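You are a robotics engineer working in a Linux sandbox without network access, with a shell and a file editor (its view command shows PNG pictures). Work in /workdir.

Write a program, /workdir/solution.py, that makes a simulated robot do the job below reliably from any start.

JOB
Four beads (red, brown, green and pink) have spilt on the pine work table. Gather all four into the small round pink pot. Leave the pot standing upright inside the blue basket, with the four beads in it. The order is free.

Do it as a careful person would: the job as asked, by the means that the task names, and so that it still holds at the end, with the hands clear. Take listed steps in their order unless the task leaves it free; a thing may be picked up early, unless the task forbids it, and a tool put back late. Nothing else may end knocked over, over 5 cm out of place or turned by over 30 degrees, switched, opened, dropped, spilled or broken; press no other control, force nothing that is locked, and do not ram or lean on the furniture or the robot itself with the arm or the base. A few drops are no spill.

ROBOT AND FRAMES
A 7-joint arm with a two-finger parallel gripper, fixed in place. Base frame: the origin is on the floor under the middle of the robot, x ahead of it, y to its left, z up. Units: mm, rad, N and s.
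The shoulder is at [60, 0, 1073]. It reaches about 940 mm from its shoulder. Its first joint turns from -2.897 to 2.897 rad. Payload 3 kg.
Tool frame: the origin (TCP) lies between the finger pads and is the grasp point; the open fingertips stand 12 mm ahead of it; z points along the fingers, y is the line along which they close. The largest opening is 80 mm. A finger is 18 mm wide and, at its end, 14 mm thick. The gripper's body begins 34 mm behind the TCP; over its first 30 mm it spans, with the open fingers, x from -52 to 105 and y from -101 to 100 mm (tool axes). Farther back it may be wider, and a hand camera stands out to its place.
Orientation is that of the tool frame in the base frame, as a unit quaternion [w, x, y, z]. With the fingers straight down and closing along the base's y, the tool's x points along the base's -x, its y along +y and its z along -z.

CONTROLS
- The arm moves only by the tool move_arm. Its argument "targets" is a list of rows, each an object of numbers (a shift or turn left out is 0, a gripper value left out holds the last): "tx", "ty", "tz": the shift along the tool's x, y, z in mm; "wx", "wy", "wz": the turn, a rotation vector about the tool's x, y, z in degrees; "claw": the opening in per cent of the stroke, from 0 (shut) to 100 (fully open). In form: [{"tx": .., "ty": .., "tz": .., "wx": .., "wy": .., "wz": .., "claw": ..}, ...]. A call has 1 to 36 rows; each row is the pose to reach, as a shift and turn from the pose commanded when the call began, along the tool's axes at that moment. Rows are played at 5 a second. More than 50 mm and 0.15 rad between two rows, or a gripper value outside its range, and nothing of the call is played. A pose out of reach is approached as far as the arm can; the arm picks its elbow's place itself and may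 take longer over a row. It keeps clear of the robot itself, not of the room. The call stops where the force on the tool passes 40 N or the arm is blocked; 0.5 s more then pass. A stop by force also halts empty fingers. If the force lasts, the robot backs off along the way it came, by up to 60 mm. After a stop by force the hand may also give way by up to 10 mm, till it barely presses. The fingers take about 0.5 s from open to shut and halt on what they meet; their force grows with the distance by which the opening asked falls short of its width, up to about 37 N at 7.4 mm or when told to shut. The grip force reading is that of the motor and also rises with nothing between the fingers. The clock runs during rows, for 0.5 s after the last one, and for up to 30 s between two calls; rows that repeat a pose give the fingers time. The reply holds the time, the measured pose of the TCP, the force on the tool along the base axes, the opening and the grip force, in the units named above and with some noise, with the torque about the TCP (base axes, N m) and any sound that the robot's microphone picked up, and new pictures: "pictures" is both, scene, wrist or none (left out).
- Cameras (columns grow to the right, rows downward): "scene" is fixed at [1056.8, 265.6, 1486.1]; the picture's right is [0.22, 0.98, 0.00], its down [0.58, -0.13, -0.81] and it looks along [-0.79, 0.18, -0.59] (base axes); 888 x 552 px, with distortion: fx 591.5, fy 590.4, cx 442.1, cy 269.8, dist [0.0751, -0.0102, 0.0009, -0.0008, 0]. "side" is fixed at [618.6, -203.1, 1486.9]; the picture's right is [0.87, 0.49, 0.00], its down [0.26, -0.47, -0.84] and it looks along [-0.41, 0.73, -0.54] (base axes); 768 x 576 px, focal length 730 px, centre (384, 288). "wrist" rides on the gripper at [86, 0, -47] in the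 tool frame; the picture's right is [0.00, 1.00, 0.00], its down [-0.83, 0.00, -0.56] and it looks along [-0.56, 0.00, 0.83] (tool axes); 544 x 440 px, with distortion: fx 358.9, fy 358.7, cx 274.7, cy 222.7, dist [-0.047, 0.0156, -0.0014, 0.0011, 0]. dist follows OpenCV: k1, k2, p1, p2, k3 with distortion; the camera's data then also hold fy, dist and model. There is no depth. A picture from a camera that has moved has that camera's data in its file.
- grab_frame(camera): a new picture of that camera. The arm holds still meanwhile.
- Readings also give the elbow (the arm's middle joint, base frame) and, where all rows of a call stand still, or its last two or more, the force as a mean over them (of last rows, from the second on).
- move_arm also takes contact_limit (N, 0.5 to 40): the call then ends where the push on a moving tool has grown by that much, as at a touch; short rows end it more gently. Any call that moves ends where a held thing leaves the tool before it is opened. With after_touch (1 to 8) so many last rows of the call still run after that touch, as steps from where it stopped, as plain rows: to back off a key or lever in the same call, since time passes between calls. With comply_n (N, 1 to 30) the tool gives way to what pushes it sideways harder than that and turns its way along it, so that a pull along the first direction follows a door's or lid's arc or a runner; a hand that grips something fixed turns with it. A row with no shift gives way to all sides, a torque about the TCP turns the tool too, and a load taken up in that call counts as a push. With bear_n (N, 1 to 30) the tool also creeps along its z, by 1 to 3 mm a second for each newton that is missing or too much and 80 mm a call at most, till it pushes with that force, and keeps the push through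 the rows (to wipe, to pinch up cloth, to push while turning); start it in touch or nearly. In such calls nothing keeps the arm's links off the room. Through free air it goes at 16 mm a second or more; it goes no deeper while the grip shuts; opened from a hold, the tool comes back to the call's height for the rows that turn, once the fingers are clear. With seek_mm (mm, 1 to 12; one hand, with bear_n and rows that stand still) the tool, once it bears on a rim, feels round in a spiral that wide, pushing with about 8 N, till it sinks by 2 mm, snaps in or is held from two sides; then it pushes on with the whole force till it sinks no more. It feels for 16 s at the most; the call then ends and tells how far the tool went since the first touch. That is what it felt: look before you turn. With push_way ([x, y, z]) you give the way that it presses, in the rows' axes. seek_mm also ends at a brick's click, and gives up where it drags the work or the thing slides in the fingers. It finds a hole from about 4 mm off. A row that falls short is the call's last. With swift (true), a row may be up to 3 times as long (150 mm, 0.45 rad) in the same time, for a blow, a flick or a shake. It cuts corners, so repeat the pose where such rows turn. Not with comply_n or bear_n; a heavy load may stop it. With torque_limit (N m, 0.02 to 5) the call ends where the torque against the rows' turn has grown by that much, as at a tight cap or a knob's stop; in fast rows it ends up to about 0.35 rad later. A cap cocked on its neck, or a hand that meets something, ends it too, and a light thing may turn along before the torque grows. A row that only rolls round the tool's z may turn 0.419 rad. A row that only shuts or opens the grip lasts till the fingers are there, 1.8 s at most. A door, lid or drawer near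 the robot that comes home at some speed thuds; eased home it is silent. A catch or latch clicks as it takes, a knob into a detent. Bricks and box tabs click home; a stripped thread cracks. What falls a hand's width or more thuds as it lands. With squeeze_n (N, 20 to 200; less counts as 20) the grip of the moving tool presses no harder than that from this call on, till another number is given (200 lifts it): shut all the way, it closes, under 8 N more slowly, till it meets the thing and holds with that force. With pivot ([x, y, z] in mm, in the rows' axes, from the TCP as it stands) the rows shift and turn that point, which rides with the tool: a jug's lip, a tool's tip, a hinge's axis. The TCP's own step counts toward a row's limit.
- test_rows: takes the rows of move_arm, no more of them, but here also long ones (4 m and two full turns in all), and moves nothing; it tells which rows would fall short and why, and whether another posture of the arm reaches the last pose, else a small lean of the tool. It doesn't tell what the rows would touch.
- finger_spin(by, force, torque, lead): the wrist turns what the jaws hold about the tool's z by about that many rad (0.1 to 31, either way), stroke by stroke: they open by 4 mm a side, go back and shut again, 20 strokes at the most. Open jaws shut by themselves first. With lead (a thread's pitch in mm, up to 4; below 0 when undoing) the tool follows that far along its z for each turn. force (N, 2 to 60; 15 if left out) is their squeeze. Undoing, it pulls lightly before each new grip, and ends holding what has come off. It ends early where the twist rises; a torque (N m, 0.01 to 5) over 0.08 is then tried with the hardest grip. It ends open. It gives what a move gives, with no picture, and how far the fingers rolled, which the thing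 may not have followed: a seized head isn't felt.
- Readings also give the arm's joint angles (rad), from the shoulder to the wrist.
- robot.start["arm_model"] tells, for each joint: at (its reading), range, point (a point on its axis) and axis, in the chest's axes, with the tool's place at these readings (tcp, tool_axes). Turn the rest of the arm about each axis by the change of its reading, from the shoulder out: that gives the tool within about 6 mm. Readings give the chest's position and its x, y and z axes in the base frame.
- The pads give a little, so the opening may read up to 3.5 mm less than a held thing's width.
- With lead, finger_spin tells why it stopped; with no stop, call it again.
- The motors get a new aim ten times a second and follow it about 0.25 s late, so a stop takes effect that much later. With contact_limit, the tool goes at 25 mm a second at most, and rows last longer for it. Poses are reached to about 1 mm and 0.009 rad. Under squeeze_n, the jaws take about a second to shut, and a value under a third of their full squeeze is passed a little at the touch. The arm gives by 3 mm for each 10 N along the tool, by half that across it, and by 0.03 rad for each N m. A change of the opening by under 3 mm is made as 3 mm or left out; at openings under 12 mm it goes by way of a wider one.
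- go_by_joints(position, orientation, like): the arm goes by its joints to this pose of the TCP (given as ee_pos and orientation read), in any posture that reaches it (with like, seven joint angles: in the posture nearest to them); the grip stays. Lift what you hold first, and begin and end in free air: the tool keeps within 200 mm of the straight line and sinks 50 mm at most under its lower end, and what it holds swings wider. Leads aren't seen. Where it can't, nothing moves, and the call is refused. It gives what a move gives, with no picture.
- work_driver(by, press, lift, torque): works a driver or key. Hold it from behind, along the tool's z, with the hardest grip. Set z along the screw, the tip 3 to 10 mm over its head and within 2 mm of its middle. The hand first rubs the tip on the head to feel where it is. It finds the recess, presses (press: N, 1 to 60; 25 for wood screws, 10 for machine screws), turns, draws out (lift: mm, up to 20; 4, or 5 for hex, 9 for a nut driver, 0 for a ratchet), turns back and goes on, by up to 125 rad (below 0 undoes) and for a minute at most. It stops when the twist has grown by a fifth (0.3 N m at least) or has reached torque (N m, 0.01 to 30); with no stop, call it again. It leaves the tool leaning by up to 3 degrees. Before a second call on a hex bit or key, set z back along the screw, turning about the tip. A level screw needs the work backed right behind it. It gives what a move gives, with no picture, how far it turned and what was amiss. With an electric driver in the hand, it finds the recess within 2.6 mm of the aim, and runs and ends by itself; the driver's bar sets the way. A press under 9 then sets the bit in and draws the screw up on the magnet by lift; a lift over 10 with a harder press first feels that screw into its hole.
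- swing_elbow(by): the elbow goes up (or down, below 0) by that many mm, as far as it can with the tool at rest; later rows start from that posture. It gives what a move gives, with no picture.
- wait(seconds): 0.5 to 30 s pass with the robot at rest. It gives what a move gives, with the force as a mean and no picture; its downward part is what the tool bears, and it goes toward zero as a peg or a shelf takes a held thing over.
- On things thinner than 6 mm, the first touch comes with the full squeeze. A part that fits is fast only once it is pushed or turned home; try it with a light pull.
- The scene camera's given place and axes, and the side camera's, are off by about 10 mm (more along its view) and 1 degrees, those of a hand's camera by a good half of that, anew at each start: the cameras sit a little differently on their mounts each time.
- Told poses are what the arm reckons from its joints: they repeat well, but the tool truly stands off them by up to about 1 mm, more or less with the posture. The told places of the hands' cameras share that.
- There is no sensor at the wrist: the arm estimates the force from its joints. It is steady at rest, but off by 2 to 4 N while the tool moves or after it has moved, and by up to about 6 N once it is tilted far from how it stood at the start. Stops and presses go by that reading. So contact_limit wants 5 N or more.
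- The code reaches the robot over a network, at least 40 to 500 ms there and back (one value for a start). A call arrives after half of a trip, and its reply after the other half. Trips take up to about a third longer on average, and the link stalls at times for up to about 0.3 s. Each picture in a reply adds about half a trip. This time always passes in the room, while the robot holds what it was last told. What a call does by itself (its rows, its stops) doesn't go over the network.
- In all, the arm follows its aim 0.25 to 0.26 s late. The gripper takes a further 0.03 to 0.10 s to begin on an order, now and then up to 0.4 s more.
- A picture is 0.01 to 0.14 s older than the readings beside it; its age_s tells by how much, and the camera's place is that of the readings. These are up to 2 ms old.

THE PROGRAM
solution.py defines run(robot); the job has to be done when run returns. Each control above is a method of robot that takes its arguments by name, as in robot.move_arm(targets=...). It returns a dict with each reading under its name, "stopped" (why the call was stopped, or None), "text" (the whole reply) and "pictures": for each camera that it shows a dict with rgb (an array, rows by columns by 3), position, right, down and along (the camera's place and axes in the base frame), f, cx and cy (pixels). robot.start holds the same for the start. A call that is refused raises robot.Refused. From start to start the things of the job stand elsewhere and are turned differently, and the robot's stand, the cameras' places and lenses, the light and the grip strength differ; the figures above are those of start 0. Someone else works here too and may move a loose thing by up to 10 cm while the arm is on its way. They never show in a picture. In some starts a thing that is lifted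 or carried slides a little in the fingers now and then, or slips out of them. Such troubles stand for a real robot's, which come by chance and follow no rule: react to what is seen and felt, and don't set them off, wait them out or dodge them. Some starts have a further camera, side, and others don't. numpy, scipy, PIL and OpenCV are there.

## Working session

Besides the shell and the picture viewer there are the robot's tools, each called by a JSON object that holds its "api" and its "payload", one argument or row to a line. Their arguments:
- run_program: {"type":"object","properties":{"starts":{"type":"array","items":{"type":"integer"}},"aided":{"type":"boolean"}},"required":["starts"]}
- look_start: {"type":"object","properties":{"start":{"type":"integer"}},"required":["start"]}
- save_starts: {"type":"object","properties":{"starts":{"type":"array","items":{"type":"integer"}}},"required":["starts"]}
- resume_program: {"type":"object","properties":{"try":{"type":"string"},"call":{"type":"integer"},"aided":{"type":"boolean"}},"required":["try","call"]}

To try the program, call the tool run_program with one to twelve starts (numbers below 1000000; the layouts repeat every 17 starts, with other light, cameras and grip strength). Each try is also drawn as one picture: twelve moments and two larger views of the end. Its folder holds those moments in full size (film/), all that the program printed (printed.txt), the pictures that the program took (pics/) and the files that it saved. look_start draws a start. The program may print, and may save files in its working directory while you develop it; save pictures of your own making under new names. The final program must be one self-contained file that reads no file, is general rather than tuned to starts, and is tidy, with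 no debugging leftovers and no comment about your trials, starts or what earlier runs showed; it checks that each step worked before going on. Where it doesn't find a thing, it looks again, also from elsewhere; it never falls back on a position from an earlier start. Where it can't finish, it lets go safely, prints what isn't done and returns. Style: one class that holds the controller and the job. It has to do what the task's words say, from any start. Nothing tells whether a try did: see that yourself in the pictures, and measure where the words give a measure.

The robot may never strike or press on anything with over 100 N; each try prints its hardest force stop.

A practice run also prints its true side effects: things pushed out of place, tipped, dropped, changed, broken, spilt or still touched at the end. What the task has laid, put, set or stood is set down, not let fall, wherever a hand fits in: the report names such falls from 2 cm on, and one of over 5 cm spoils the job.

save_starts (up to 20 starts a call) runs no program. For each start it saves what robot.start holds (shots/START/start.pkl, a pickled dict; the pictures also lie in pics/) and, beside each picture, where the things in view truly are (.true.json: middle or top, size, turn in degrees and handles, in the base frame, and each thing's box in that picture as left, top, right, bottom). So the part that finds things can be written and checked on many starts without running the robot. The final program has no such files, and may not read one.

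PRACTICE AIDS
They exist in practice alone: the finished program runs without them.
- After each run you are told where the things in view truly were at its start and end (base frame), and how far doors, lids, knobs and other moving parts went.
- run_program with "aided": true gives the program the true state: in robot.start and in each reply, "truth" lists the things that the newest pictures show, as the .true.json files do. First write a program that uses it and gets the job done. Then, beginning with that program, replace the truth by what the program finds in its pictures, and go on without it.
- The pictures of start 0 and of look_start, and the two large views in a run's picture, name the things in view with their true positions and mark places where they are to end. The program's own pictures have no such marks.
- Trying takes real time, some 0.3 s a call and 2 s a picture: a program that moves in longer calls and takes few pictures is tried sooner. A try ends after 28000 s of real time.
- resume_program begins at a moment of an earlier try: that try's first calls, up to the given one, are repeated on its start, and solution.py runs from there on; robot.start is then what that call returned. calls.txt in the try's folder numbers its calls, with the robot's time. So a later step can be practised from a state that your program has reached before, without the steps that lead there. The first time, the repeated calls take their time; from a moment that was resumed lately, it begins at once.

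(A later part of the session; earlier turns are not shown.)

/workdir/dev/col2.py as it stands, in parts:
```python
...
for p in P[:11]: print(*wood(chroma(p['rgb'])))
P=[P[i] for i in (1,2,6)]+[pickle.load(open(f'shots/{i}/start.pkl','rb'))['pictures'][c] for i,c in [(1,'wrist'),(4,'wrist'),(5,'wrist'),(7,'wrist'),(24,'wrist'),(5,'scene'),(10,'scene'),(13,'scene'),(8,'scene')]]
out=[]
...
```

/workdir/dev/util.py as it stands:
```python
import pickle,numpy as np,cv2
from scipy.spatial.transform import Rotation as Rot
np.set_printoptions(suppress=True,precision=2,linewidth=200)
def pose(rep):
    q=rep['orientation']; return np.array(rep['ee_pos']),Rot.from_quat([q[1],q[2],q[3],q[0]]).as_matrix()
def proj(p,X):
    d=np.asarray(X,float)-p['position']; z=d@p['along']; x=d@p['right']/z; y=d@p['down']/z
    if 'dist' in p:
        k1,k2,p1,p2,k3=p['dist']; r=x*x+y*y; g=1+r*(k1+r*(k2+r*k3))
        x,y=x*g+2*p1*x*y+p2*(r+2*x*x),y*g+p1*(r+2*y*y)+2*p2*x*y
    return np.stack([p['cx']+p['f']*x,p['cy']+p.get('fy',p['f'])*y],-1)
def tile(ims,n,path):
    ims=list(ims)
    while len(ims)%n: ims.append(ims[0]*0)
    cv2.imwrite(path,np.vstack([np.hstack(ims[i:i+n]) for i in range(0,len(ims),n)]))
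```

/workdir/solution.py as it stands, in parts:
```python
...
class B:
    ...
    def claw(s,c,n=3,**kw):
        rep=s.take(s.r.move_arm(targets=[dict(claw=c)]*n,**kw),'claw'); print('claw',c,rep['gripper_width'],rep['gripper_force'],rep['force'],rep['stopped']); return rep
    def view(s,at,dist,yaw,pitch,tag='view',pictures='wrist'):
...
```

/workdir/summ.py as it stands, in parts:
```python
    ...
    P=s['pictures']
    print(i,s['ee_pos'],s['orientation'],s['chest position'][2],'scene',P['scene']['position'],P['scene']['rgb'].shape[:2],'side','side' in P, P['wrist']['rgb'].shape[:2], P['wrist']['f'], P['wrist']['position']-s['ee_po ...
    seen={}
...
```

View /workdir/pics/inpot.png

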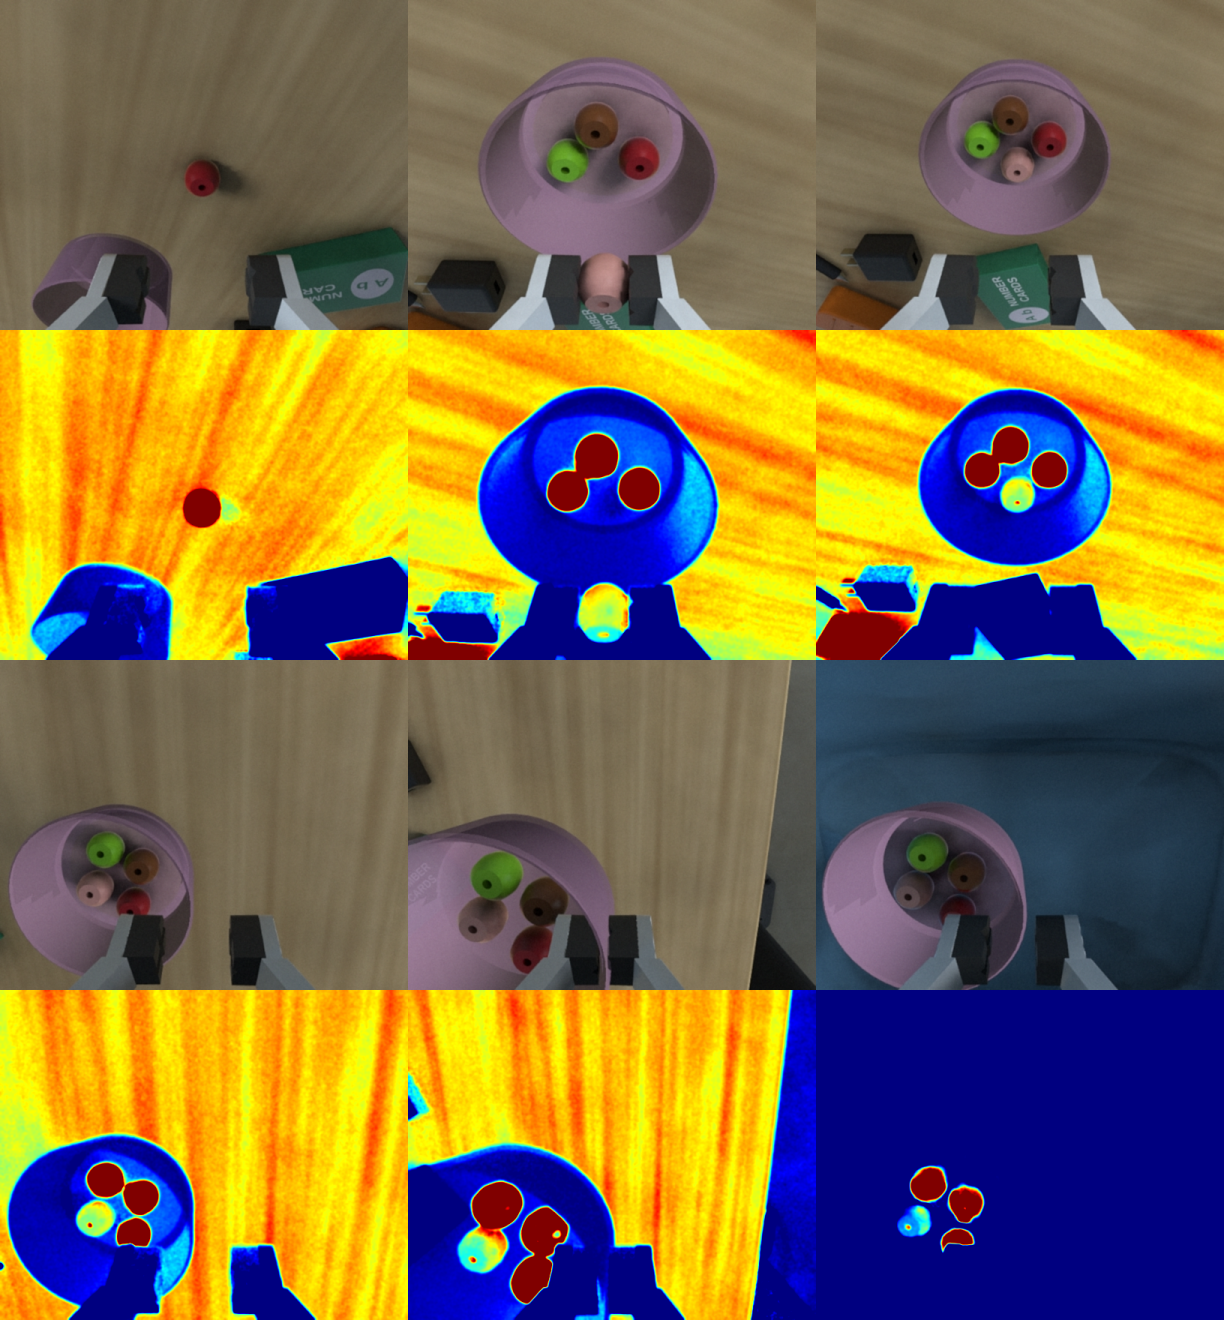

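```bash
cd /workdir; python3 - <<'E'
import sys; sys.path.insert(0,'/workdir/dev')
from util import *
L=pickle.load(open('/workdir/runs/004_start12/log.pkl','rb'))
W=[(t,r['pictures']['wrist']['rgb']) for t,r in L if 'wrist' in r.get('pictures',{})]
def chroma(rgb):
    l=np.log(cv2.GaussianBlur(rgb.astype(np.float32),(0,0),1.2)+4)
    return np.stack([l[...,0]-l[...,1],l[...,2]-l[...,1],l.mean(-1)],-1)
wood=np.median(chroma(W[1][1])[:200].reshape(-1,3),0)
def at(i,x,y,ox,oy,r=6):
    u,v=int((x-ox)*544/408),int((y-oy)*440/330); return np.median(chroma(W[i][1])[v-r:v+r,u-r:u+r].reshape(-1,3),0)-wood
for n,x,y in [('green',980,135),('brown',1010,110),('red',1048,135),('pink',1016,160),('floor',1040,108),('wall',1015,210),('wall2',1090,160),('outer',1015,68),('cardbox',1000,265),('pad',960,275),('finger',930,285),('orange',835,300),('charger',880,260)]: print('table',n,at(24,x,y,816,0))
for n,x,y in [('green',928,848),('brown',968,866),('red',955,905),('pink',916,884),('floor',945,835),('floor2',985,895),('wall',850,890),('wall2',1015,890),('basket',1120,850),('basketwall',1000,700)]: print('basket',n,at(35,x,y,816,660))
s=pickle.load(open('shots/5/start.pkl','rb'))['pictures']['scene']; c=chroma(s['rgb']); k=888/660;m=552/420
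f=lambda x,y,r=2:np.median(c[int((y-420)*m)-r:int((y-420)*m)+r+1,int((x-1320)*k)-r:int((x-1320)*k)+r+1].reshape(-1,3),0)
w=f(1900,760,10)
for n,x,y in [('basket',1615,600),('bottle',1890,622),('case',1775,580),('stapler',1848,657),('clip',1957,672),('purple',1795,667),('wall',1750,480),('floor',1750,830),('toy',1755,632),('flower',1733,615),('wipes',1830,572),('dresser',1450,700)]: print(n,f(x,y)-w)
E
```

```text
table green [-0.54 -1.04 -0.1 ]
table brown [ 0.33 -0.2  -0.52]
table red [ 1.15  0.4  -0.62]
table pink [0.17 0.23 0.24]
table floor [ 0.11  0.34 -0.01]
table wall [0.11 0.44 0.24]
table wall2 [ 0.06  0.26 -0.5 ]
table outer [0.12 0.46 0.11]
table cardbox [-0.91 -0.04 -0.57]
table pad [-0.13  0.27 -0.61]
table finger [-0.16  0.3   0.65]
table orange [ 0.49 -0.83 -0.59]
table charger [-0.19  0.33 -0.88]
basket green [-0.59 -0.9  -0.54]
basket brown [ 0.25  0.01 -1.02]
basket red [ 0.87  0.39 -1.48]
basket pink [ 0.08  0.25 -0.6 ]
basket floor [ 0.    0.4  -0.79]
basket floor2 [ 0.04  0.48 -0.54]
basket wall [0.11 0.49 0.35]
basket wall2 [ 0.05  0.48 -0.31]
basket basket [-0.56  0.52 -0.54]
basket basketwall [-0.55  0.51 -0.41]
basket [-0.57  0.53 -0.27]
bottle [-0.38  0.44  0.03]
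case [-0.28  0.4  -0.14]
stapler [ 0.82  0.23 -0.54]
clip [ 0.29  0.01 -1.15]
purple [ 0.2   0.95 -0.28]
wall [-0.19  0.32  0.39]
floor [-0.08  0.15 -0.39]
toy [ 0.45 -0.46 -0.32]
flower [ 0.09 -0.56 -0.73]
wipes [-0.63  0.05 -0.11]
dresser [-0.15  0.26 -0.52]
```

```bash
cd /workdir; cat > dev/job.py <<'E'
"""Gather four spilt beads into the pink pot and stand the pot in the blue basket.

Lengths are in mm and angles in degrees. A tool pose is (x, y, z, yaw, roll, pitch): with no roll
and pitch the fingers point down; roll leans them along the closing line, pitch raises the camera.
A thing's place is (x, y, z of its foot, yaw). A step that fails raises RuntimeError.
"""
from itertools import product

import cv2
import numpy as np
from scipy.optimize import least_squares
from scipy.spatial.transform import Rotation

# Colours as (log red/green, log blue/green) less those of the pine; shadows hardly change them.
PALETTE = {
    "pine": (0.0, 0.0), "grey": (-0.15, 0.28), "pale blue": (-0.33, 0.42), "orange": (0.5, -0.65),
    "ochre": (0.05, -0.55), "pot": (0.09, 0.36), "basket": (-0.55, 0.52), "red": (1.0, 0.33),
    "brown": (0.32, -0.16), "green": (-0.53, -0.98), "pink": (0.18, 0.21),
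}
LABEL = {name: index for index, name in enumerate(PALETTE)}
BEADS = ("red", "brown", "green", "pink")
BEAD_RADIUS, BEAD_HEIGHT = 9.5, 16.0

# Vessels: a rim with rounded corners, and walls that draw in by `taper` toward the foot.
VESSELS = {
    "pot": dict(half=(43.0, 43.0), corner=43.0, height=40.0, taper=3.5, wall=3.2, floor=4.0),
    "basket": dict(half=(102.0, 138.0), corner=53.0, height=105.0, taper=20.0, wall=8.0, floor=4.0),
}

USUAL_TABLE_HEIGHT = 750.0       # a first guess; the height is measured
CELL, MAP_CELLS = 3.0, 740       # the map of the table, centred on the shoulder
LEVELS = np.arange(1.0, 116.0, 6.0)
WRIST_BACK, WRIST_ASIDE, WRIST_REACH = 207.0, 88.0, 710.0
TWIST_RANGE = (-190.0, 100.0)    # the hand's turn against the arm that the last joint allows
CAMERA_PLACE, CAMERA_AXIS = np.array([86.0, 0.0, -47.0]), np.array([-0.562, 0.0, 0.827])
FULL_OPENING, BEAD_OPENING, RELEASE_OPENING, POT_OPENING, BASKET_OPENING = 80.0, 30.0, 22.5, 14.0, 30.0
POT_PITCH = 20.0                 # keeps the camera over the basket's rim
MARGINS = (0.0, 1.5, 3.0, 5.0, 8.0, 12.0, 16.0)
UP = np.array([0.0, 0.0, 1.0, 0.0, 0.0, 0.0])


def wrap(angle, low=-180.0, turn=360.0):
    return (angle - low) % turn + low


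def heading(angle):
    return np.stack([np.cos(np.radians(angle)), np.sin(np.radians(angle))], -1)


def spin(xy, angle):
    """Points of the plane, turned about its origin."""
    cos, sin = heading(angle)
    return np.asarray(xy) @ np.array([[cos, sin], [-sin, cos]])


def tool_axes(poses):
    return Rotation.from_euler("ZXY", np.asarray(poses)[..., 3:] + (0, 0, 180), degrees=True).as_matrix()


def to_base(poses, points):
    """Points that ride with the tool, in the base frame, for one pose or many."""
    return points @ np.swapaxes(tool_axes(poses), -1, -2) + np.asarray(poses)[..., None, :3]


def box_points(low, high, step):
    """Points on the faces of a box."""
    ticks = [np.linspace(a, b, int(np.ceil((b - a) / step)) + 1) for a, b in zip(low, high)]
    points = np.array(list(product(*ticks)))
    return points[((points == low) | (points == high)).any(1)]


def finger_points(opening):
    """Points on the two fingers, which bend outward behind their pads."""
    points = box_points((-9, 0, -34), (9, 14.5, 12), 4.0)
    points[:, 1] += opening / 2 + np.interp(points[:, 2], (-21, -6), (11, 0))
    return np.array([points, points * (1, -1, 1)])


BODY = np.vstack([
    box_points((-20, -102, -64), (20, 102, -34), 7.0), box_points((-20, -102, -135), (20, 102, -64), 14.0),
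    box_points((-52, -17, -82), (-28, 17, -44), 8.0), box_points((75, -14, -85), (112, 14, -48), 9.0),
    box_points((30, -6, -98), (75, 6, -70), 12.0), box_points((-46, -46, -200), (46, 46, -105), 23.0),
])
BEAD_SHAPE = np.vstack([np.column_stack([radius * heading(np.arange(0, 360, 20)), np.full(18, height)])
                        for radius, height in ((5, 0), (8.6, 4), (9.5, 8), (8.6, 12), (5, 16))])


def hand_points(*openings):
    return np.vstack([BODY] + [finger_points(opening).reshape(-1, 3) for opening in openings])


def shape_points(name, place):
    """Points whose convex hull is a bead or a vessel standing at a place."""
    points = BEAD_SHAPE
    if name in VESSELS:
        vessel, ways = VESSELS[name], heading(np.arange(2.5, 360, 5))
        rim = np.sign(ways) * (np.array(vessel["half"]) - vessel["corner"]) + vessel["corner"] * ways
        points = np.vstack([np.column_stack([rim, np.full(len(rim), vessel["height"])]),
                            np.column_stack([rim - vessel["taper"] * ways, np.zeros(len(rim))])])
    return np.column_stack([spin(points[:, :2], place[3]), points[:, 2]]) + place[:3]


def rim_distance(name, place, xy):
    """How far points lie outside a vessel's rim, seen from above (below 0 inside it)."""
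    vessel = VESSELS[name]
    over = np.abs(spin(xy - place[:2], -place[3])) - vessel["half"] + vessel["corner"]
    return np.linalg.norm(np.maximum(over, 0), axis=-1) + np.minimum(over.max(-1), 0) - vessel["corner"]


def vessel_skyline(name, place, xy, margin):
    """How low a point may come down at xy and still keep the margin from a vessel's wall."""
    vessel, outside = VESSELS[name], rim_distance(name, place, xy)
    inside = -outside - vessel["wall"] - margin
    wall = np.maximum(vessel["height"] * (1 - inside / vessel["taper"]), vessel["floor"])
    top = place[2] + np.where(inside < 0, vessel["height"] + margin, wall)
    return np.where(outside > margin, -np.inf, top)


def wall_slope(name):
    return np.degrees(np.arctan2(VESSELS[name]["taper"], VESSELS[name]["height"]))


def disc(radius):
    return cv2.getStructuringElement(cv2.MORPH_ELLIPSE, (2 * radius + 1, 2 * radius + 1))


def filled(shape, outline):
    """A mask of the convex hull of some pixels."""
    mask = np.zeros(shape, np.uint8)
    corners = np.round(np.clip(outline, -4000, 4000) * 16).astype(np.int32)
    return cv2.fillConvexPoly(mask, cv2.convexHull(corners), 1, shift=4) > 0


def blobs(mask, least_area):
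    """The outlines of a mask's patches, without specks and thin fringes."""
    mask = cv2.morphologyEx(mask.astype(np.uint8), cv2.MORPH_OPEN, disc(2))
    outlines, _ = cv2.findContours(mask, cv2.RETR_EXTERNAL, cv2.CHAIN_APPROX_NONE)
    return [outline[:, 0] for outline in outlines if cv2.contourArea(outline) >= least_area]


def pine_colour(tones):
    """The colour of the table in some pictures: the yellowest large cluster of bright pixels."""
    pixels = np.vstack([tone[::4, ::4].reshape(-1, 3) for tone in tones])
    pixels = pixels[pixels[:, 2] > np.percentile(pixels[:, 2], 30)]
    warmth = pixels[:, 0] - pixels[:, 1]
    low, high = np.percentile(warmth, (85, 95))
    colour = np.median(pixels[(warmth >= low) & (warmth <= high)], 0)
    for _ in range(5):
        colour = np.median(pixels[np.linalg.norm(pixels[:, :2] - colour[:2], axis=1) < 0.07], 0)
    return colour


def classify(tone, pine):
    """The palette's nearest colour for each pixel, or -1 where none is near."""
    colours = np.array(list(PALETTE.values()), np.float32)
    gaps = np.linalg.norm(tone[..., None, :2] - pine[:2] - colours, axis=-1)
    nearest = gaps.argmin(-1)
    return np.where(gaps.min(-1) < 0.15 + 0.3 * np.linalg.norm(colours, axis=1)[nearest], nearest, -1)


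class BeadJob:
    """The controller: what it knows of the table, how it moves the arm, and the job itself."""

    def __init__(self, robot):
        self.robot = robot
        start = robot.start
        self.shoulder = start["chest position"] + np.array(start["arm_model"]["point"][0]) @ start["chest axes"]
        self.read(start)
        self.mount = np.zeros(6)         # the hand camera's true place and turn against the told ones
        self.table_z = USUAL_TABLE_HEIGHT
        self.pine = None                 # the table's colour in the hand camera
        self.views = []                  # the hand camera's views from high up
        ticks = (np.arange(MAP_CELLS) - MAP_CELLS / 2) * CELL
        self.cells = np.stack(np.meshgrid(ticks, ticks), -1) + self.shoulder[:2]
        self.edge_room = None            # each cell's distance from the table's edge, below 0 off it
        self.solid = np.ones((len(LEVELS), MAP_CELLS, MAP_CELLS), bool)
        self.places = {}                 # where the beads, the pot and the basket were last seen
        self.potted = set()
        self.pot_shifted = False         # whether the beads may lie otherwise in the pot than was seen
        self.basket_home = None
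        self.held = None                 # the held thing's name and its points in the tool frame
        self.failed = []                 # poses at which a grip or a descent failed

    # ---------------------------------------------------------------- moving

    def read(self, reply):
        w, x, y, z = reply["orientation"]
        yaw, roll, pitch = Rotation.from_quat([x, y, z, w]).as_euler("ZXY", degrees=True)
        self.pose = np.array([*reply["ee_pos"], yaw, roll, wrap(pitch - 180)])
        self.width = reply["gripper_width"]

    def polar(self, poses):
        """Poses as (radius, azimuth, z, twist, roll, pitch) about the shoulder."""
        out = np.array(poses, float)
        away = out[..., :2] - self.shoulder[:2]
        out[..., 0] = np.linalg.norm(away, axis=-1)
        out[..., 1] = np.degrees(np.arctan2(away[..., 1], away[..., 0]))
        out[..., 3] = wrap(out[..., 1] - out[..., 3], -225.0)
        return out

    def cartesian(self, polar):
        out = np.array(polar, float)
        out[..., 3] = out[..., 1] - out[..., 3]
        out[..., :2] = self.shoulder[:2] + out[..., :1] * heading(out[..., 1])
        return out

    def stretch(self, poses):
        """How far the wrist joint is from the shoulder."""
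        along = tool_axes(poses)[..., 2]
        away = np.asarray(poses)[..., :3] - WRIST_BACK * along - self.shoulder
        axial = (away * along).sum(-1)
        return np.hypot(axial, np.sqrt((away ** 2).sum(-1) - axial ** 2) - WRIST_ASIDE)

    def reachable(self, poses):
        twist = self.polar(poses)[..., 3]
        return (self.stretch(poses) <= WRIST_REACH) & (twist >= TWIST_RANGE[0]) & (twist <= TWIST_RANGE[1])

    def drawn_in(self, poses):
        """The poses, each moved toward the shoulder as far as it takes to reach it."""
        polar = self.polar(poses)
        for _ in range(6):
            polar[..., 0] -= np.maximum(self.stretch(self.cartesian(polar)) - WRIST_REACH, 0)
        return self.cartesian(polar)

    def rows(self, poses):
        """Poses as shifts and turns of the tool from where it stands."""
        axes, rows, last = tool_axes(self.pose), [], np.zeros(3)
        for pose in poses:
            turn = Rotation.from_matrix(axes.T @ tool_axes(pose)).as_rotvec(degrees=True)
            if np.linalg.norm(turn - last) > 180:
                turn *= 1 - 360 / np.linalg.norm(turn)
            values = [*((pose[:3] - self.pose[:3]) @ axes), *turn]
            rows.append({key: float(value) for key, value in zip(("tx", "ty", "tz", "wx", "wy", "wz"), values)})
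            last = turn
        return rows

    def play(self, waypoints, step, turn=7.0, **options):
        """Go straight from waypoint to waypoint; tells whether nothing stopped the arm."""
        poses = [self.pose]
        for waypoint in waypoints:
            last = poses[-1]
            change = np.concatenate([waypoint[:3] - last[:3], wrap(waypoint[3:] - last[3:])])
            count = int(max(np.linalg.norm(change[:3]) / step, np.abs(change[3:]).sum() / turn)) + 1
            poses += [last + change * (k + 1) / count for k in range(count)]
        poses = poses[1:] + poses[-1:]
        for batch in np.array_split(poses, (len(poses) + 23) // 24):
            reply = self.robot.move_arm(targets=self.rows(batch), **options)
            self.read(reply)
            if self.held and self.width < 1.0:
                name, self.held = self.held[0], None
                self.places[name] = np.array([*self.pose[:2], self.table_z, self.places[name][3]])
                raise RuntimeError(f"the {self.title(name)} slipped out of the fingers")
            if reply["stopped"] or np.linalg.norm(self.pose[:3] - batch[-1][:3]) > 8:
                return False
        return True

    def grip(self, opening):
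        self.read(self.robot.move_arm(targets=[{"claw": 100 * opening / FULL_OPENING}] * 3))

    def arc(self, goal, count=None):
        """Poses from here to the goal on a curve round the shoulder."""
        start, end = self.polar(self.pose), self.polar(goal)
        change = np.abs(end - start)
        length = np.hypot(change[0], np.radians(change[1]) * max(start[0], end[0]))
        count = count or int(max(length / 18, (change[1] + change[3:].sum()) / 6)) + 2
        return self.drawn_in(self.cartesian(np.linspace(start, end, count)))

    def travel(self, goal):
        """Go to a pose over whatever stands on the way. A load is carried slowly and low."""
        path, points = self.arc(goal), hand_points(self.width)
        if self.held:
            points = np.vstack([points, self.held[1]])
            margin = 18.0 if self.held[0] == "pot" else 7.0
            floor = self.lowest(path, points, margin, over_table=14.0)
        else:
            floor = np.maximum(self.lowest(path, points, 25.0, over_table=35.0), path[:, 2])
        apart = np.abs(np.arange(len(path))[:, None] - np.arange(len(path)))
        path[:, 2] = (floor - 25.0 * np.maximum(apart - 1, 0)).max(1)
        path = self.drawn_in(path)
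        if self.held:
            arrived = self.play([path[0], *path, path[-1], goal], 20.0)
        else:
            arrived = self.play([path[0], *path[:-1:2], path[-1], path[-1], goal], 45.0)
        if not arrived:
            self.failed.append(goal)
            raise RuntimeError("the arm did not get to where it was sent")

    def descend(self, goal, slow):
        """Come down to a pose, feeling for a touch, and creep over the last `slow` mm."""
        goal = np.array(goal)
        return (self.play([goal + max(self.pose[2] - goal[2], slow) * UP, goal + slow * UP], 5.0, contact_limit=8)
                and self.play([goal], 1.2, contact_limit=8))

    def rise(self, by):
        if not self.play([self.drawn_in(self.pose + by * UP)], 12.0):
            raise RuntimeError("the hand could not rise")

    def choose(self, poses, scores):
        """The best of the poses that the arm can come down to from above."""
        scores = np.where(self.reachable(poses), scores, -np.inf)
        scores -= 0.004 * np.abs(self.polar(poses)[:, 3] - self.polar(self.pose)[3])
        for bad in self.failed:
            near = np.linalg.norm(poses[:, :2] - bad[:2], axis=1) < 12
            scores -= 8.0 * (near & (np.abs(wrap(poses[:, 3] - bad[3])) < 25))
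        for _ in range(15):
            best = scores.argmax()
            if scores[best] == -np.inf:
                break
            path = [*self.arc(poses[best] + 60 * UP, 24)[1:], poses[best]]
            if "would fall short" not in self.robot.test_rows(targets=self.rows(path))["text"]:
                return best
            scores[np.abs(wrap(poses[:, 3:] - poses[best, 3:])).max(1) < 8] = -np.inf
        raise RuntimeError("no pose in reach fits")

    # ---------------------------------------------------------------- cameras

    def make_view(self, picture, on_hand):
        light = np.log(cv2.GaussianBlur(picture["rgb"].astype(np.float32), (0, 0), 1.0) + 4)
        return dict(
            tone=np.dstack([light[..., 0] - light[..., 1], light[..., 2] - light[..., 1], light.mean(-1)]),
            position=np.array(picture["position"]),
            axes=np.column_stack([picture["right"], picture["down"], picture["along"]]),
            lens=np.array([[picture["f"], 0, picture["cx"]],
                           [0, picture.get("fy", picture["f"]), picture["cy"]], [0, 0, 1]]),
            dist=np.array(picture.get("dist", np.zeros(5)), float),
            fingers=[to_base(self.pose, finger) for finger in finger_points(self.width)] if on_hand else [])

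    def camera(self, view):
        if not view["fingers"]:
            return view["position"], view["axes"]
        turn = Rotation.from_rotvec(self.mount[3:], degrees=True).as_matrix()
        return view["position"] + view["axes"] @ self.mount[:3], view["axes"] @ turn

    def project(self, view, points):
        """The pixels at which points show; far outside the picture for those behind the camera."""
        position, axes = self.camera(view)
        local = (np.asarray(points) - position) @ axes
        flat = local[..., :2] / np.maximum(local[..., 2:], 1.0)
        x, y = flat[..., 0], flat[..., 1]
        k1, k2, p1, p2, k3 = view["dist"]
        square = np.minimum(x * x + y * y, 2.0)
        gain = 1 + square * (k1 + square * (k2 + square * k3))
        skew = 2 * np.clip(p1 * y + p2 * x, -0.02, 0.02)
        bent = flat * (gain + skew)[..., None] + square[..., None] * (p2, p1)
        return bent * np.diag(view["lens"])[:2] + view["lens"][:2, 2]

    def locate(self, view, pixel, z):
        """The point at a height that shows at a pixel."""
        position, axes = self.camera(view)
        flat = cv2.undistortPoints(np.array([[pixel]], float), view["lens"], view["dist"])[0, 0]
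        ray = axes @ (*flat, 1.0)
        return position + ray * (z - position[2]) / min(ray[2], -0.05)

    def label(self, view, pine):
        """Add to a view its pixels' colours, and which of them neither a finger nor the border hides."""
        shape = view["tone"].shape[:2]
        hidden = np.ones(shape, np.uint8)
        hidden[3:-3, 3:-3] = 0
        for finger in view["fingers"]:
            for part in np.array_split(finger[np.argsort(-finger[:, 2])], 6):
                hidden |= cv2.dilate(filled(shape, self.project(view, part)).astype(np.uint8), disc(12))
        view["open"] = hidden == 0
        view["labels"] = classify(view["tone"], pine)
        view["bare"] = (view["labels"] == LABEL["pine"]) & (view["tone"][..., 2] > pine[2] - 1.6) & view["open"]
        view["clean"] = view["bare"] & (np.linalg.norm(view["tone"][..., :2] - pine[:2], axis=-1) < 0.085)
        return view

    def sample(self, view, mask, xy, z):
        """A mask's values where the points at xy and height z show; False outside the picture."""
        pixels = np.rint(self.project(view, np.column_stack([xy, np.full(len(xy), z)])))
        column, row = np.clip(pixels, 0, np.array(mask.shape[::-1]) - 1).astype(int).T
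        return (mask & view["open"])[row, column]

    def shoot(self):
        return self.make_view(self.robot.grab_frame(camera="wrist")["pictures"]["wrist"], True)

    def aim(self, target, distance, twists=range(-180, 91, 30), pitch=30.0):
        """Point the hand camera at a spot, turning the hand no more than the arm's reach asks for."""
        azimuth = self.polar([*target[:2], 0, 0, 0, 0])[1]
        poses = np.array([[0, 0, 0, azimuth - twist, 0, pitch] for twist in twists], float)
        poses[:, :3] = (*target[:2], self.table_z) - tool_axes(poses) @ (CAMERA_PLACE + distance * CAMERA_AXIS)
        if self.pine is not None:
            poses[:, 2] = np.maximum(poses[:, 2], self.lowest(poses, hand_points(self.width), 25.0))
        near = self.drawn_in(poses)
        cost = np.linalg.norm(near - poses, axis=1) if len(poses) == 0 else np.linalg.norm((near - poses)[:, :2], axis=1)
        cost += 0.1 * np.abs(self.polar(near)[:, 3] - self.polar(self.pose)[3])
        for bad in self.failed:
            cost += 50.0 * (np.linalg.norm(near[:, :3] - bad[:3], axis=1) < 15)
        self.travel(near[cost.argmin()])

    # ---------------------------------------------------------------- finding things

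    @staticmethod
    def title(name):
        return f"{name} bead" if name in BEADS else name

    def within(self, vessel, xy):
        return vessel in self.places and rim_distance(vessel, self.places[vessel], np.asarray(xy[:2])) < -10

    def ground(self, name, xy):
        """The height of what a thing at xy stands on."""
        below = {"basket": (), "pot": ("basket",)}.get(name, ("basket", "pot"))
        return self.table_z + sum(VESSELS[vessel]["floor"] for vessel in below if self.within(vessel, xy))

    def match(self, view, outline, name, place):
        """How well a patch covers a thing's silhouette, and how much of that silhouette is in view."""
        pixels = self.project(view, shape_points(name, place))
        model = filled(view["open"].shape, pixels) & view["open"]
        patch = cv2.fillPoly(np.zeros(model.shape, np.uint8), [outline], 1).astype(bool) & view["open"]
        whole = cv2.contourArea(cv2.convexHull(pixels.astype(np.float32)))
        return (model & patch).sum() / max((model | patch).sum(), 1), min(model.sum() / max(whole, 1), 1.0)

    def spot_bead(self, view, name, outline):
        centre = cv2.moments(outline)
        pixel = np.array([centre["m10"], centre["m01"]]) / centre["m00"]
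        z = self.ground(name, self.locate(view, pixel, self.table_z + BEAD_HEIGHT / 2))
        place = np.array([*self.locate(view, pixel, z + BEAD_HEIGHT / 2)[:2], z, 0.0])
        return place, *self.match(view, outline, name, place)

    def spot_vessel(self, view, name, outline):
        """Fit the silhouette of the pot or the basket to a patch's outline."""
        edge = outline[view["open"][outline[:, 1], outline[:, 0]]]
        edge = edge[::len(edge) // 120 + 1].astype(float)
        guess = self.locate(view, outline.mean(0), self.table_z + 0.6 * VESSELS[name]["height"])
        z, ways = self.ground(name, guess), heading(np.arange(0, 360, 3)).T
        if len(edge) < 20:
            return np.array([*guess[:2], z, 0.0]), 0.0, 0.0

        def place_of(x):
            return np.array([x[0], x[1], z, x[2] if name == "basket" else 0.0])

        def gaps(x):
            return (edge @ ways - (self.project(view, shape_points(name, place_of(x))) @ ways).max(0)).max(1)

        starts = [(*guess[:2], yaw) for yaw in (0, 60, 120)] if name == "basket" else [guess[:2]]
        rough = min((least_squares(gaps, x, loss="soft_l1", f_scale=3.0, max_nfev=25) for x in starts),
                    key=lambda fit: fit.cost)
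        place = place_of(least_squares(gaps, rough.x, loss="cauchy", f_scale=1.5, max_nfev=25).x)
        return place, *self.match(view, outline, name, place)

    def sightings(self, view, name):
        """Where a view may show a thing on the table: (place, match, share in view), best first."""
        mask = view["labels"] == LABEL[name]
        if name in BEADS:
            found = [self.spot_bead(view, name, outline) for outline in blobs(mask & view["open"], 25)]
        else:
            if name == "pot":
                mask |= view["labels"] == LABEL["pink"]
            outlines = blobs(mask, 800 if name == "pot" else 6000)
            found = [self.spot_vessel(view, name, outline) for outline in outlines]
        found = [seen for seen in found if self.on_map(self.edge_room, seen[0][:2]) > -45]
        return sorted(found, key=lambda seen: -seen[1])

    def notice(self, view, name):
        """Note the place of a thing if a view shows it well."""
        least_match, least_share = (0.62, 0.9) if name in BEADS else (0.85, 0.6)
        for place, match, share in self.sightings(view, name):
            known = self.places.get(name)
            far = known is not None and np.linalg.norm(place[:2] - known[:2]) > 130
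            if match >= least_match + 0.1 * far and share >= least_share:
                self.settle(name, place)
                return True
        return False

    def settle(self, name, place):
        """Take a place as a thing's own, and that spot out of the map of the clutter."""
        if name == "pot" and "pot" in self.places:
            shift = place - self.places["pot"]
            self.pot_shifted |= np.linalg.norm(shift[:2]) > 5
            for bead in self.potted:
                self.places[bead] = self.places[bead] + shift
        self.places[name] = place
        if name in VESSELS:
            self.solid[0, rim_distance(name, place, self.cells) < 7] = False
        else:
            self.solid[0, np.linalg.norm(self.cells - place[:2], axis=-1) < BEAD_RADIUS + 7] = False

    def observe(self, name):
        """Take a picture from here and bring the map up to date; tells whether it shows the thing."""
        self.view = self.label(self.shoot(), self.pine)
        self.carve(self.view)
        for other in ("pot", *BEADS):
            if other != name and other not in self.potted and not (self.held and self.held[0] == other):
                self.notice(self.view, other)
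        return self.notice(self.view, name)

    def find(self, name):
        """Look closely at a thing; if it has gone, look from farther off, then all over the table."""
        close = 400.0 if name == "basket" else 225.0
        for attempt in range(2):
            for distance in (close, close + 130) if name in self.places else ():
                self.aim(self.places[name], distance)
                if self.observe(name) and (distance == close or name == "basket" or self.confirm(name, close)):
                    return
            self.places.pop(name, None)
            for target, distance, twist, pitch in self.survey_plan(attempt + 1):
                self.aim(target, distance, (twist, twist - 40, twist + 40)[:1], pitch)
                if self.observe(name) and self.confirm(name, close):
                    return
        self.places.pop(name, None)
        raise RuntimeError(f"the {self.title(name)} is nowhere to be seen")

    def confirm(self, name, distance):
        self.aim(self.places[name], distance)
        return self.observe(name)

    def inspect_pot(self):
        """Look into the pot and note which beads lie in it, and where."""
        self.find("pot")
        seen = self.beads_in_pot(self.view)
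        if self.potted - set(seen):
            twist = self.polar(self.pose)[3]
            self.aim(self.places["pot"], 250.0, (twist - 70 if twist > -100 else twist + 70,), 22.0)
            if self.observe("pot"):
                seen = {**seen, **self.beads_in_pot(self.view)}
        self.places.update(seen)
        self.potted, self.pot_shifted = set(seen), False

    def beads_in_pot(self, view):
        """The beads that a view shows in the pot, whose floor tells the tint of the light in there."""
        pot = self.places["pot"]
        floor = np.column_stack([pot[:2] + 33 * heading(np.arange(0, 360, 15)), np.full(24, pot[2] + 4)])
        pixels = view["tone"][filled(view["open"].shape, self.project(view, floor)) & view["open"], :2]
        pixels = pixels[np.linalg.norm(pixels - self.pine[:2] - PALETTE["pot"], axis=1) < 0.3]
        tint = np.median(pixels, 0) - PALETTE["pot"] if len(pixels) > 50 else self.pine[:2]
        inside = dict(view, labels=classify(view["tone"], tint))
        seen = {}
        for bead in BEADS:
            for place, match, _ in self.sightings(inside, bead):
                if match > 0.4 and np.linalg.norm(place[:2] - pot[:2]) < 34:
                    seen.setdefault(bead, place)
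        return seen

    # ---------------------------------------------------------------- the survey and the map

    def on_map(self, grid, xy):
        index = np.clip(np.rint((xy - self.cells[0, 0]) / CELL), 0, MAP_CELLS - 1).astype(int)
        return grid[index[..., 1], index[..., 0]]

    def outline_table(self, views):
        """The table top: the hull of the largest patch that is pine in all the views that show it."""
        xy = self.cells.reshape(-1, 2)
        shown = sum(self.sample(view, view["open"], xy, self.table_z).astype(int) for view in views)
        pine = sum(self.sample(view, view["clean"], xy, self.table_z).astype(int) for view in views)
        mask = ((pine > 0) & (pine >= 0.7 * shown)).astype(np.uint8).reshape(MAP_CELLS, MAP_CELLS)
        patches = blobs(cv2.morphologyEx(mask, cv2.MORPH_OPEN, disc(6)), 2000)
        if not patches:
            raise RuntimeError("the table is nowhere to be seen")
        top = filled(mask.shape, max(patches, key=cv2.contourArea)).astype(np.uint8)
        self.edge_room = CELL * (cv2.distanceTransform(top, cv2.DIST_L2, 5)
                                 - cv2.distanceTransform(1 - top, cv2.DIST_L2, 5))

    def survey_plan(self, round_):
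        """Views (target, distance, twist, pitch) of all the table in reach, other ones each round."""
        away = self.cells[self.edge_room > 0] - self.shoulder[:2]
        radii, azimuths = np.linalg.norm(away, axis=1), np.degrees(np.arctan2(away[:, 1], away[:, 0]))
        plan = []
        for radius, distance, twists, pitches in ((430, 380, (60, -40, -130), (30, 15, 35)),
                                                  (770, 420, (-180, -110, 0), (35, 25, 8))):
            ring = azimuths[np.abs(radii - radius) < 120]
            if len(ring) == 0:
                continue
            low, high = np.percentile(ring, (1, 99))
            count = int(np.radians(high - low) * radius / 330) + 1 + round_ // 2
            spots = [low + (high - low) * (k + 0.5) / count for k in range(count)]
            if plan:
                spots.reverse()
            plan += [(self.shoulder[:2] + radius * heading(azimuth), distance,
                      twists[(k + round_) % 3], pitches[(k + round_) % 3]) for k, azimuth in enumerate(spots)]
        return plan

    def shoot_from(self, plan):
        for target, distance, twist, pitch in plan:
            try:
                self.aim(target, distance, (twist,), pitch)
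            except RuntimeError as trouble:
                print(f"Looking from here instead: {trouble}.")
            self.views.append(self.shoot())

    def survey(self):
        """Look over the table, measure its height and the hand camera's mount, and map what is on it."""
        fixed = [self.make_view(picture, False)
                 for camera, picture in self.robot.start["pictures"].items() if camera != "wrist"]
        self.outline_table([self.label(view, pine_colour([view["tone"]])) for view in fixed])
        self.grip(FULL_OPENING)
        for round_ in range(3):
            self.shoot_from(self.survey_plan(round_))
            pine = pine_colour([view["tone"] for view in self.views])
            self.outline_table([self.label(view, pine) for view in self.views])
            self.calibrate()
            if len(self.places) == len(BEADS) + 1:
                break
        if "pot" not in self.places:
            raise RuntimeError("the pot is nowhere to be seen")
        middle = np.mean([place[:2] for place in self.places.values()] + [self.places["pot"][:2]] * 3, 0)
        self.shoot_from([(middle, 300, twist, pitch) for twist, pitch in ((-170, 5), (-80, 45), (10, 20), (80, 0))])
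        for _ in range(2):
            for view in self.views:
                self.label(view, pine)
            self.calibrate()
        self.outline_table(self.views)
        self.pine = pine
        for view in self.views:
            self.carve(view)
        baskets = [seen for view in self.views for seen in self.sightings(view, "basket") if seen[1] > 0.8]
        if baskets:
            self.places["basket"] = max(baskets, key=lambda seen: seen[1] * seen[2])[0]
        self.find("basket")
        for name, place in list(self.places.items()):
            self.settle(name, place)

    def calibrate(self):
        """Fit the camera's mount, the table's height and the things' places to all their sightings."""
        tracks = {}
        for name in ("pot", *BEADS):
            height = VESSELS["pot"]["height"] * 0.7 if name == "pot" else BEAD_HEIGHT / 2
            seen = [(view, place, match) for view in self.views for place, match, share in self.sightings(view, name)
                    if match > (0.8 if name == "pot" else 0.62) and share > 0.9]
            groups = [[one for one in seen if np.linalg.norm(one[1][:2] - place[:2]) < 30] for _, place, _ in seen]
            if groups:
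                group = max(groups, key=lambda members: sum(match - 0.55 for _, _, match in members))
                tracks[name] = (height, np.median([place[:2] for _, place, _ in group], 0),
                                [(view, self.project(view, place[:3] + (0, 0, height))) for view, place, _ in group])

        def errors(x):
            self.mount = x[:6]
            pixels = [self.project(view, (*xy, x[6] + height)) - pixel
                      for (height, _, track), xy in zip(tracks.values(), x[7:].reshape(-1, 2))
                      for view, pixel in track]
            return np.concatenate([x[:3] / 20, x[3:6] / 2, [(x[6] - USUAL_TABLE_HEIGHT) / 100], *pixels])

        x = np.concatenate([self.mount, [self.table_z], *[xy for _, xy, _ in tracks.values()]])
        for loss, scale in (("soft_l1", 1.5), ("cauchy", 0.8)):
            x = least_squares(errors, x, loss=loss, f_scale=scale).x
        self.mount, self.table_z = x[:6], x[6]
        self.places = {name: np.array([*xy, self.table_z, 0.0]) for name, xy in zip(tracks, x[7:].reshape(-1, 2))}

    def carve(self, view):
        """Clear from the map all the space through which a view shows the bare table."""
        rows, columns = np.nonzero(self.solid[0] & (self.edge_room > -150))
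        for level, height in enumerate(LEVELS):
            free = self.sample(view, view["bare"], self.cells[rows, columns], self.table_z + height)
            self.solid[level, rows[free], columns[free]] = False
            if level == 0:
                rows, columns = rows[~free], columns[~free]

    def clutter(self, margin):
        """The height of all but the job's things over the table, grown by a margin; -inf on bare pine."""
        heights = (self.solid * (LEVELS + 3).astype(np.float32)[:, None, None]).max(0) * self.solid[0]
        heights[(self.edge_room < 15) & (self.edge_room > -75)] = 0
        heights = cv2.dilate(cv2.morphologyEx(heights, cv2.MORPH_OPEN, disc(1)), disc(round(margin / CELL)))
        return np.where(heights > 0, self.table_z + heights + min(margin, 8), -np.inf)

    def skyline(self, xy, margin, without=()):
        """How low a point may come down at xy and keep the margin from everything on the table."""
        top = self.on_map(self.clutter(margin), xy)
        for name, place in self.places.items():
            if name in without or (self.held and (name == self.held[0] or self.held[0] == "pot" and name in self.potted)):
                continue
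            if name in VESSELS:
                top = np.maximum(top, vessel_skyline(name, place, xy, margin))
            else:
                reach = 30.0 if name in self.potted and self.pot_shifted else BEAD_RADIUS + margin
                near = np.linalg.norm(xy - place[:2], axis=-1) < reach
                top = np.where(near, np.maximum(top, place[2] + BEAD_HEIGHT + 0.6 * margin), top)
        return top

    def lowest(self, poses, points, margin, over_table=0.0, without=()):
        """For each pose, the lowest z of the tool at which its points keep clear."""
        placed = to_base(poses, points)
        top = np.maximum(self.skyline(placed[..., :2], margin, without), self.table_z + over_table)
        return poses[:, 2] + (top - placed[..., 2]).max(-1)

    def room(self, poses, points, without=()):
        """The widest margin that each pose keeps; below 0, a measure of how deep it collides."""
        room = np.minimum(poses[:, 2] - self.lowest(poses, points, 0.0, without=without), 0) / 5
        for last, margin in zip(MARGINS, MARGINS[1:]):
            left = np.flatnonzero(room == last)
            if len(left):
                room[left[self.lowest(poses[left], points, margin, without=without) <= poses[left, 2]]] = margin
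        return room

    # ---------------------------------------------------------------- the beads

    def plan_bead_grip(self, bead):
        """A pose with the bead between the pads, near their lowest corner, just over the table."""
        place, poses = self.places[bead], []
        for yaw, roll, pitch in product(range(0, 360, 15), (0,), (-25, -12, 0, 12, 22, 32, 42)):
            pose = np.array([0, 0, 0, yaw, roll, pitch], float)
            aside = np.interp(pitch, (-42, -25, 0, 25, 42), (5, 4.5, 0, -4.5, -5))
            sin, cos = np.sin(np.radians(abs(pitch))), np.cos(np.radians(pitch))
            depth = (BEAD_HEIGHT / 2 - 2.0 - (9 - abs(aside)) * sin) / cos
            pose[:3] = place[:3] + (0, 0, BEAD_HEIGHT / 2) - tool_axes(pose) @ (aside, 0, 12 - depth)
            poses.append(pose)
        poses = np.array(poses)
        poses = poses[self.reachable(poses) & (to_base(poses, BODY)[..., 2].min(1) > self.table_z + 10)]
        if len(poses) == 0:
            raise RuntimeError(f"the {bead} bead is out of reach")
        room = self.room(poses, hand_points(BEAD_OPENING, 2 * BEAD_RADIUS), (bead,))
        fingers = to_base(poses, np.array([[0, 30.0, 0], [0, -30.0, 0]]))[..., :2]
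        over_edge = np.clip(15 - self.on_map(self.edge_room, fingers).min(1), 0, 40)
        return poses[self.choose(poses, np.minimum(room, 12) - 0.12 * np.abs(poses[:, 5]) - 0.08 * over_edge)]

    def pick_bead(self, bead):
        self.find(bead)
        if self.within("pot", self.places[bead]):
            return
        for _ in range(3):
            planned, pose = self.places[bead], self.plan_bead_grip(bead)
            self.grip(BEAD_OPENING)
            self.travel(pose + 42 * UP)
            if not self.observe(bead):
                self.failed.append(pose)
                raise RuntimeError(f"the {bead} bead is not under the hand")
            shift = self.places[bead][:2] - planned[:2]
            if np.linalg.norm(shift) < 4:
                break
        else:
            raise RuntimeError(f"the {bead} bead does not lie still")
        pose[:2] += shift
        if not self.descend(pose, 4.0) and self.pose[2] > pose[2] + 3.5:
            self.failed.append(pose)
            raise RuntimeError(f"the hand met something on its way down to the {bead} bead")
        self.take(bead, (12.0, 21.0))

    def take(self, name, widths):
        """Shut the fingers on a thing, and check by their opening that they hold it."""
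        self.grip(0.0)
        if not widths[0] <= self.width <= widths[1]:
            self.failed.append(self.pose)
            self.grip(min(self.width + 14, FULL_OPENING))
            raise RuntimeError(f"the fingers missed the {self.title(name)}")
        self.held = name, (shape_points(name, self.places[name]) - self.pose[:3]) @ tool_axes(self.pose)

    def let_go(self, opening):
        self.held = None
        self.grip(opening)

    def plan_release(self):
        """The pose that brings the held bead lowest over a free spot of the pot's floor."""
        pot, bead = self.places["pot"], self.held[1]
        spots = np.vstack([(0, 0)] + [radius * heading(np.arange(0, 360, 30)) for radius in (6, 11, 15, 19)])
        pitch = self.pose[5]
        poses = np.array([[0, 0, 0, yaw, 0, lean] for yaw in range(0, 360, 15) for lean in (0, 12, 24)], float)
        poses[:, :3] = pot[:3] - tool_axes(poses) @ bead.mean(0) + (0, 0, 25)
        poses = poses[self.reachable(poses)]
        if len(poses) == 0:
            raise RuntimeError("the pot is out of reach")
        spots, poses = np.repeat(spots, len(poses), 0), np.tile(poses, (len(spots), 1))
        poses[:, :2] += spots
        points = np.vstack([hand_points(RELEASE_OPENING), bead])
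        poses[:, 2] = self.lowest(poses, points[points[:, 2] > -66], 2.5) + 1.0
        fall = to_base(poses, bead)[..., 2].min(1) - pot[2] - VESSELS["pot"]["floor"]
        others = np.array([self.places[other][:2] - pot[:2] for other in self.potted] or [(99.0, 99.0)])
        space = np.linalg.norm(spots[:, None] - others, axis=-1).min(1)
        score = (-fall - 3 * np.maximum(fall - 16, 0) - 3 * np.maximum(21 - space, 0) - 0.05 * np.abs(poses[:, 5] - pitch)
                 + 0.9 * np.linalg.norm(spots, axis=1) * (len(self.potted) < len(BEADS) - 1))
        return poses[self.choose(poses, score)]

    def put_bead(self, bead):
        for _ in range(6):
            planned, pose = self.places["pot"], self.plan_release()
            above = pose.copy()
            above[2] = self.lowest(pose[None], np.vstack([BODY, self.held[1]]), 40.0)[0] - 33
            self.travel(above)
            if not self.observe("pot"):
                self.find("pot")
                continue
            shift = self.places["pot"][:2] - planned[:2]
            if np.linalg.norm(shift) > 5:
                continue
            pose[:2] += shift
            if self.descend(pose, 3.0) or self.pose[2] < pose[2] + 3:
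                self.let_go(RELEASE_OPENING)
                self.potted.add(bead)
                self.places[bead] = self.places["pot"]
                self.rise(45)
                return
            self.failed.append(pose)
            self.pot_shifted = True
            self.rise(above[2] - self.pose[2])
        raise RuntimeError(f"the {bead} bead would not go down into the pot")

    # ---------------------------------------------------------------- the pot and the basket

    def pot_grips(self, pot, yaws, sides, heights):
        """Poses that pinch the pot's wall, the pads lying flat on it."""
        vessel, poses = VESSELS["pot"], []
        for yaw, side, height in product(yaws, sides, heights):
            radius = vessel["half"][0] - vessel["wall"] / 2 - vessel["taper"] * (1 - height / vessel["height"])
            pose = np.array([*pot[:2], pot[2] + height, yaw, side * wall_slope("pot"), POT_PITCH])
            pose[:2] -= side * radius * heading(yaw + 90) + 2.0 * heading(yaw)
            poses.append(pose)
        return np.array(poses)

    def fits_in_basket(self, grip, pot):
        """Poses in the basket's own frame that stand a pot held like this on its floor, and their room."""
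        basket = np.zeros(4)
        load = (shape_points("pot", pot) + (0, 0, 1) - grip[:3]) @ tool_axes(grip)
        points = np.vstack([hand_points(POT_OPENING), load])
        z = grip[2] - pot[2] + VESSELS["basket"]["floor"]
        poses = np.array([[x, y, z, yaw + flip, *grip[4:]] for x, y, yaw, flip in
                          product(range(-25, 26, 5), range(-15, 16, 5), (-8, 0, 8), (0, 180))])
        placed, room = to_base(poses, points), np.full(len(poses), -1.0)
        for margin in MARGINS:
            room[(vessel_skyline("basket", basket, placed[..., :2], margin) <= placed[..., 2]).all(1)] = margin
        return poses[room >= 3], room[room >= 3]

    @staticmethod
    def from_basket(poses, basket):
        """Poses given in the basket's own frame, in the base frame."""
        out = np.array(poses, float)
        out[..., :2] = spin(out[..., :2], basket[3])
        out[..., :4] += basket
        return out

    def basket_grips(self):
        """Poses in the basket's own frame that pinch the straight parts of its rim."""
        vessel, poses = VESSELS["basket"], []
        x, y = np.array(vessel["half"]) - 5.0
        for (along, across, inward), flip, side in product(((0, y, -90), (x, 0, 180), (x, 55, 180), (x, -55, 180)),
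                                                           (0, 180), (1, -1)):
            poses.append([*spin((along, across), flip), vessel["height"] - 6,
                          inward + flip - 90 * side, side * wall_slope("basket"), 0.0])
        return np.array(poses)

    def plan_basket_place(self):
        """The nearest place to slide the basket to, if any, at which the hand reaches into it with room."""
        basket, pot = self.places["basket"], self.places["pot"]
        poses, room = self.fits_in_basket(self.pot_grips(pot, (0,), (1,), (32,))[0], pot)
        toward = self.polar([*basket, 0, 0])[1] + 180
        outline = shape_points("basket", np.zeros(4))
        rim, foot = np.split(outline, 2)
        outline = np.vstack([foot + (rim - foot) * share for share in (0.0, 0.3, 0.6, 1.0)])
        outline = np.column_stack([spin(outline[:, :2], basket[3]), outline[:, 2]]) + basket[:3]
        best = -np.inf, basket
        for turn in (0, 15, -15, 30, -30, 45, -45):
            shifts = np.arange(0, 260, 10)[:, None] * heading(toward + turn)
            swept = outline + np.pad(shifts, ((0, 0), (0, 1)))[:, None]
            new = rim_distance("basket", basket, swept[..., :2]) > 12
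            blocked = (new & (self.skyline(swept[..., :2], 6.0, ("basket",)) > swept[..., 2] + 12)).any(1)
            edge = self.on_map(self.edge_room, swept[:, :len(foot), :2]).min(1)
            for shift, stop, overhang in zip(shifts, np.logical_or.accumulate(blocked), min(edge[0], 0) - edge):
                if stop or overhang > 25:
                    break
                place = basket + (*shift, 0, 0)
                fits = self.from_basket(poses, place)
                spare = room[self.reachable(fits) & (self.stretch(fits) < WRIST_REACH - 8 * shift.any())].max(initial=-99)
                score = min(spare, 12) - 3.5 * shift.any() - 0.01 * np.linalg.norm(shift) - 0.1 * max(overhang, 0)
                best = max(best, (score, place), key=lambda entry: entry[0])
        return best[1]

    def slide_basket(self, goal):
        """Take the basket by its rim and slide it over the table to a place."""
        basket, grips = self.places["basket"], self.basket_grips()
        goal = np.array([*goal[:3], basket[3] + wrap(goal[3] - basket[3], -90, 180)])
        starts, ends = self.from_basket(grips, basket), self.from_basket(grips, goal)
        way = (goal - basket)[:2] / max(np.linalg.norm((goal - basket)[:2]), 1)
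        lever = np.abs((starts[:, :2] - basket[:2]) @ (way[1], -way[0]))
        score = -0.05 * lever - 0.02 * np.maximum(self.stretch(starts), self.stretch(ends))
        turns_freely = np.abs(self.polar(starts)[:, 3] - self.polar(ends)[:, 3]) < 90
        best = self.choose(starts, np.where(self.reachable(ends) & turns_freely, score, -np.inf))
        self.grip(BASKET_OPENING)
        self.travel(starts[best] + 40 * UP)
        if not self.descend(starts[best], 2.0):
            self.failed.append(starts[best])
            raise RuntimeError("the hand met something on its way down to the basket's rim")
        self.take("basket", (1.5, 12.0))
        self.play([ends[best]], 5.0, 1.5, contact_limit=15)
        self.let_go(BASKET_OPENING)
        self.rise(40)
        moved = [name for name in ("pot", *BEADS) if name in self.places and self.within("basket", self.places[name])]
        for name in moved:
            self.places[name] = self.places[name] + (*(goal - basket)[:2], 0, 0)
        self.places["basket"] = goal
        self.find("basket")

    def pick_pot(self):
        for _ in range(3):
            planned = self.places["pot"]
            poses = self.pot_grips(planned, range(0, 360, 10), (1, -1), (30, 33, 36, 38))
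            poses = poses[self.reachable(poses) & self.reachable(poses + 60 * UP)]
            if len(poses) == 0:
                raise RuntimeError("the pot is out of reach")
            points = hand_points(POT_OPENING, 3.0)
            outside = self.room(poses, points, ("pot", *self.potted))
            inside = self.room(poses, finger_points(POT_OPENING).reshape(-1, 3), ("pot",))
            score = np.minimum(outside, 8) + 2 * np.minimum(inside, 3) - 0.3 * (poses[:, 2] - planned[2])
            pose = poses[self.choose(poses, score)]
            self.grip(POT_OPENING)
            self.travel(pose + 50 * UP)
            if not self.observe("pot"):
                self.failed.append(pose)
                raise RuntimeError("the pot is not under the hand")
            shift = self.places["pot"][:2] - planned[:2]
            if np.linalg.norm(shift) < 5:
                break
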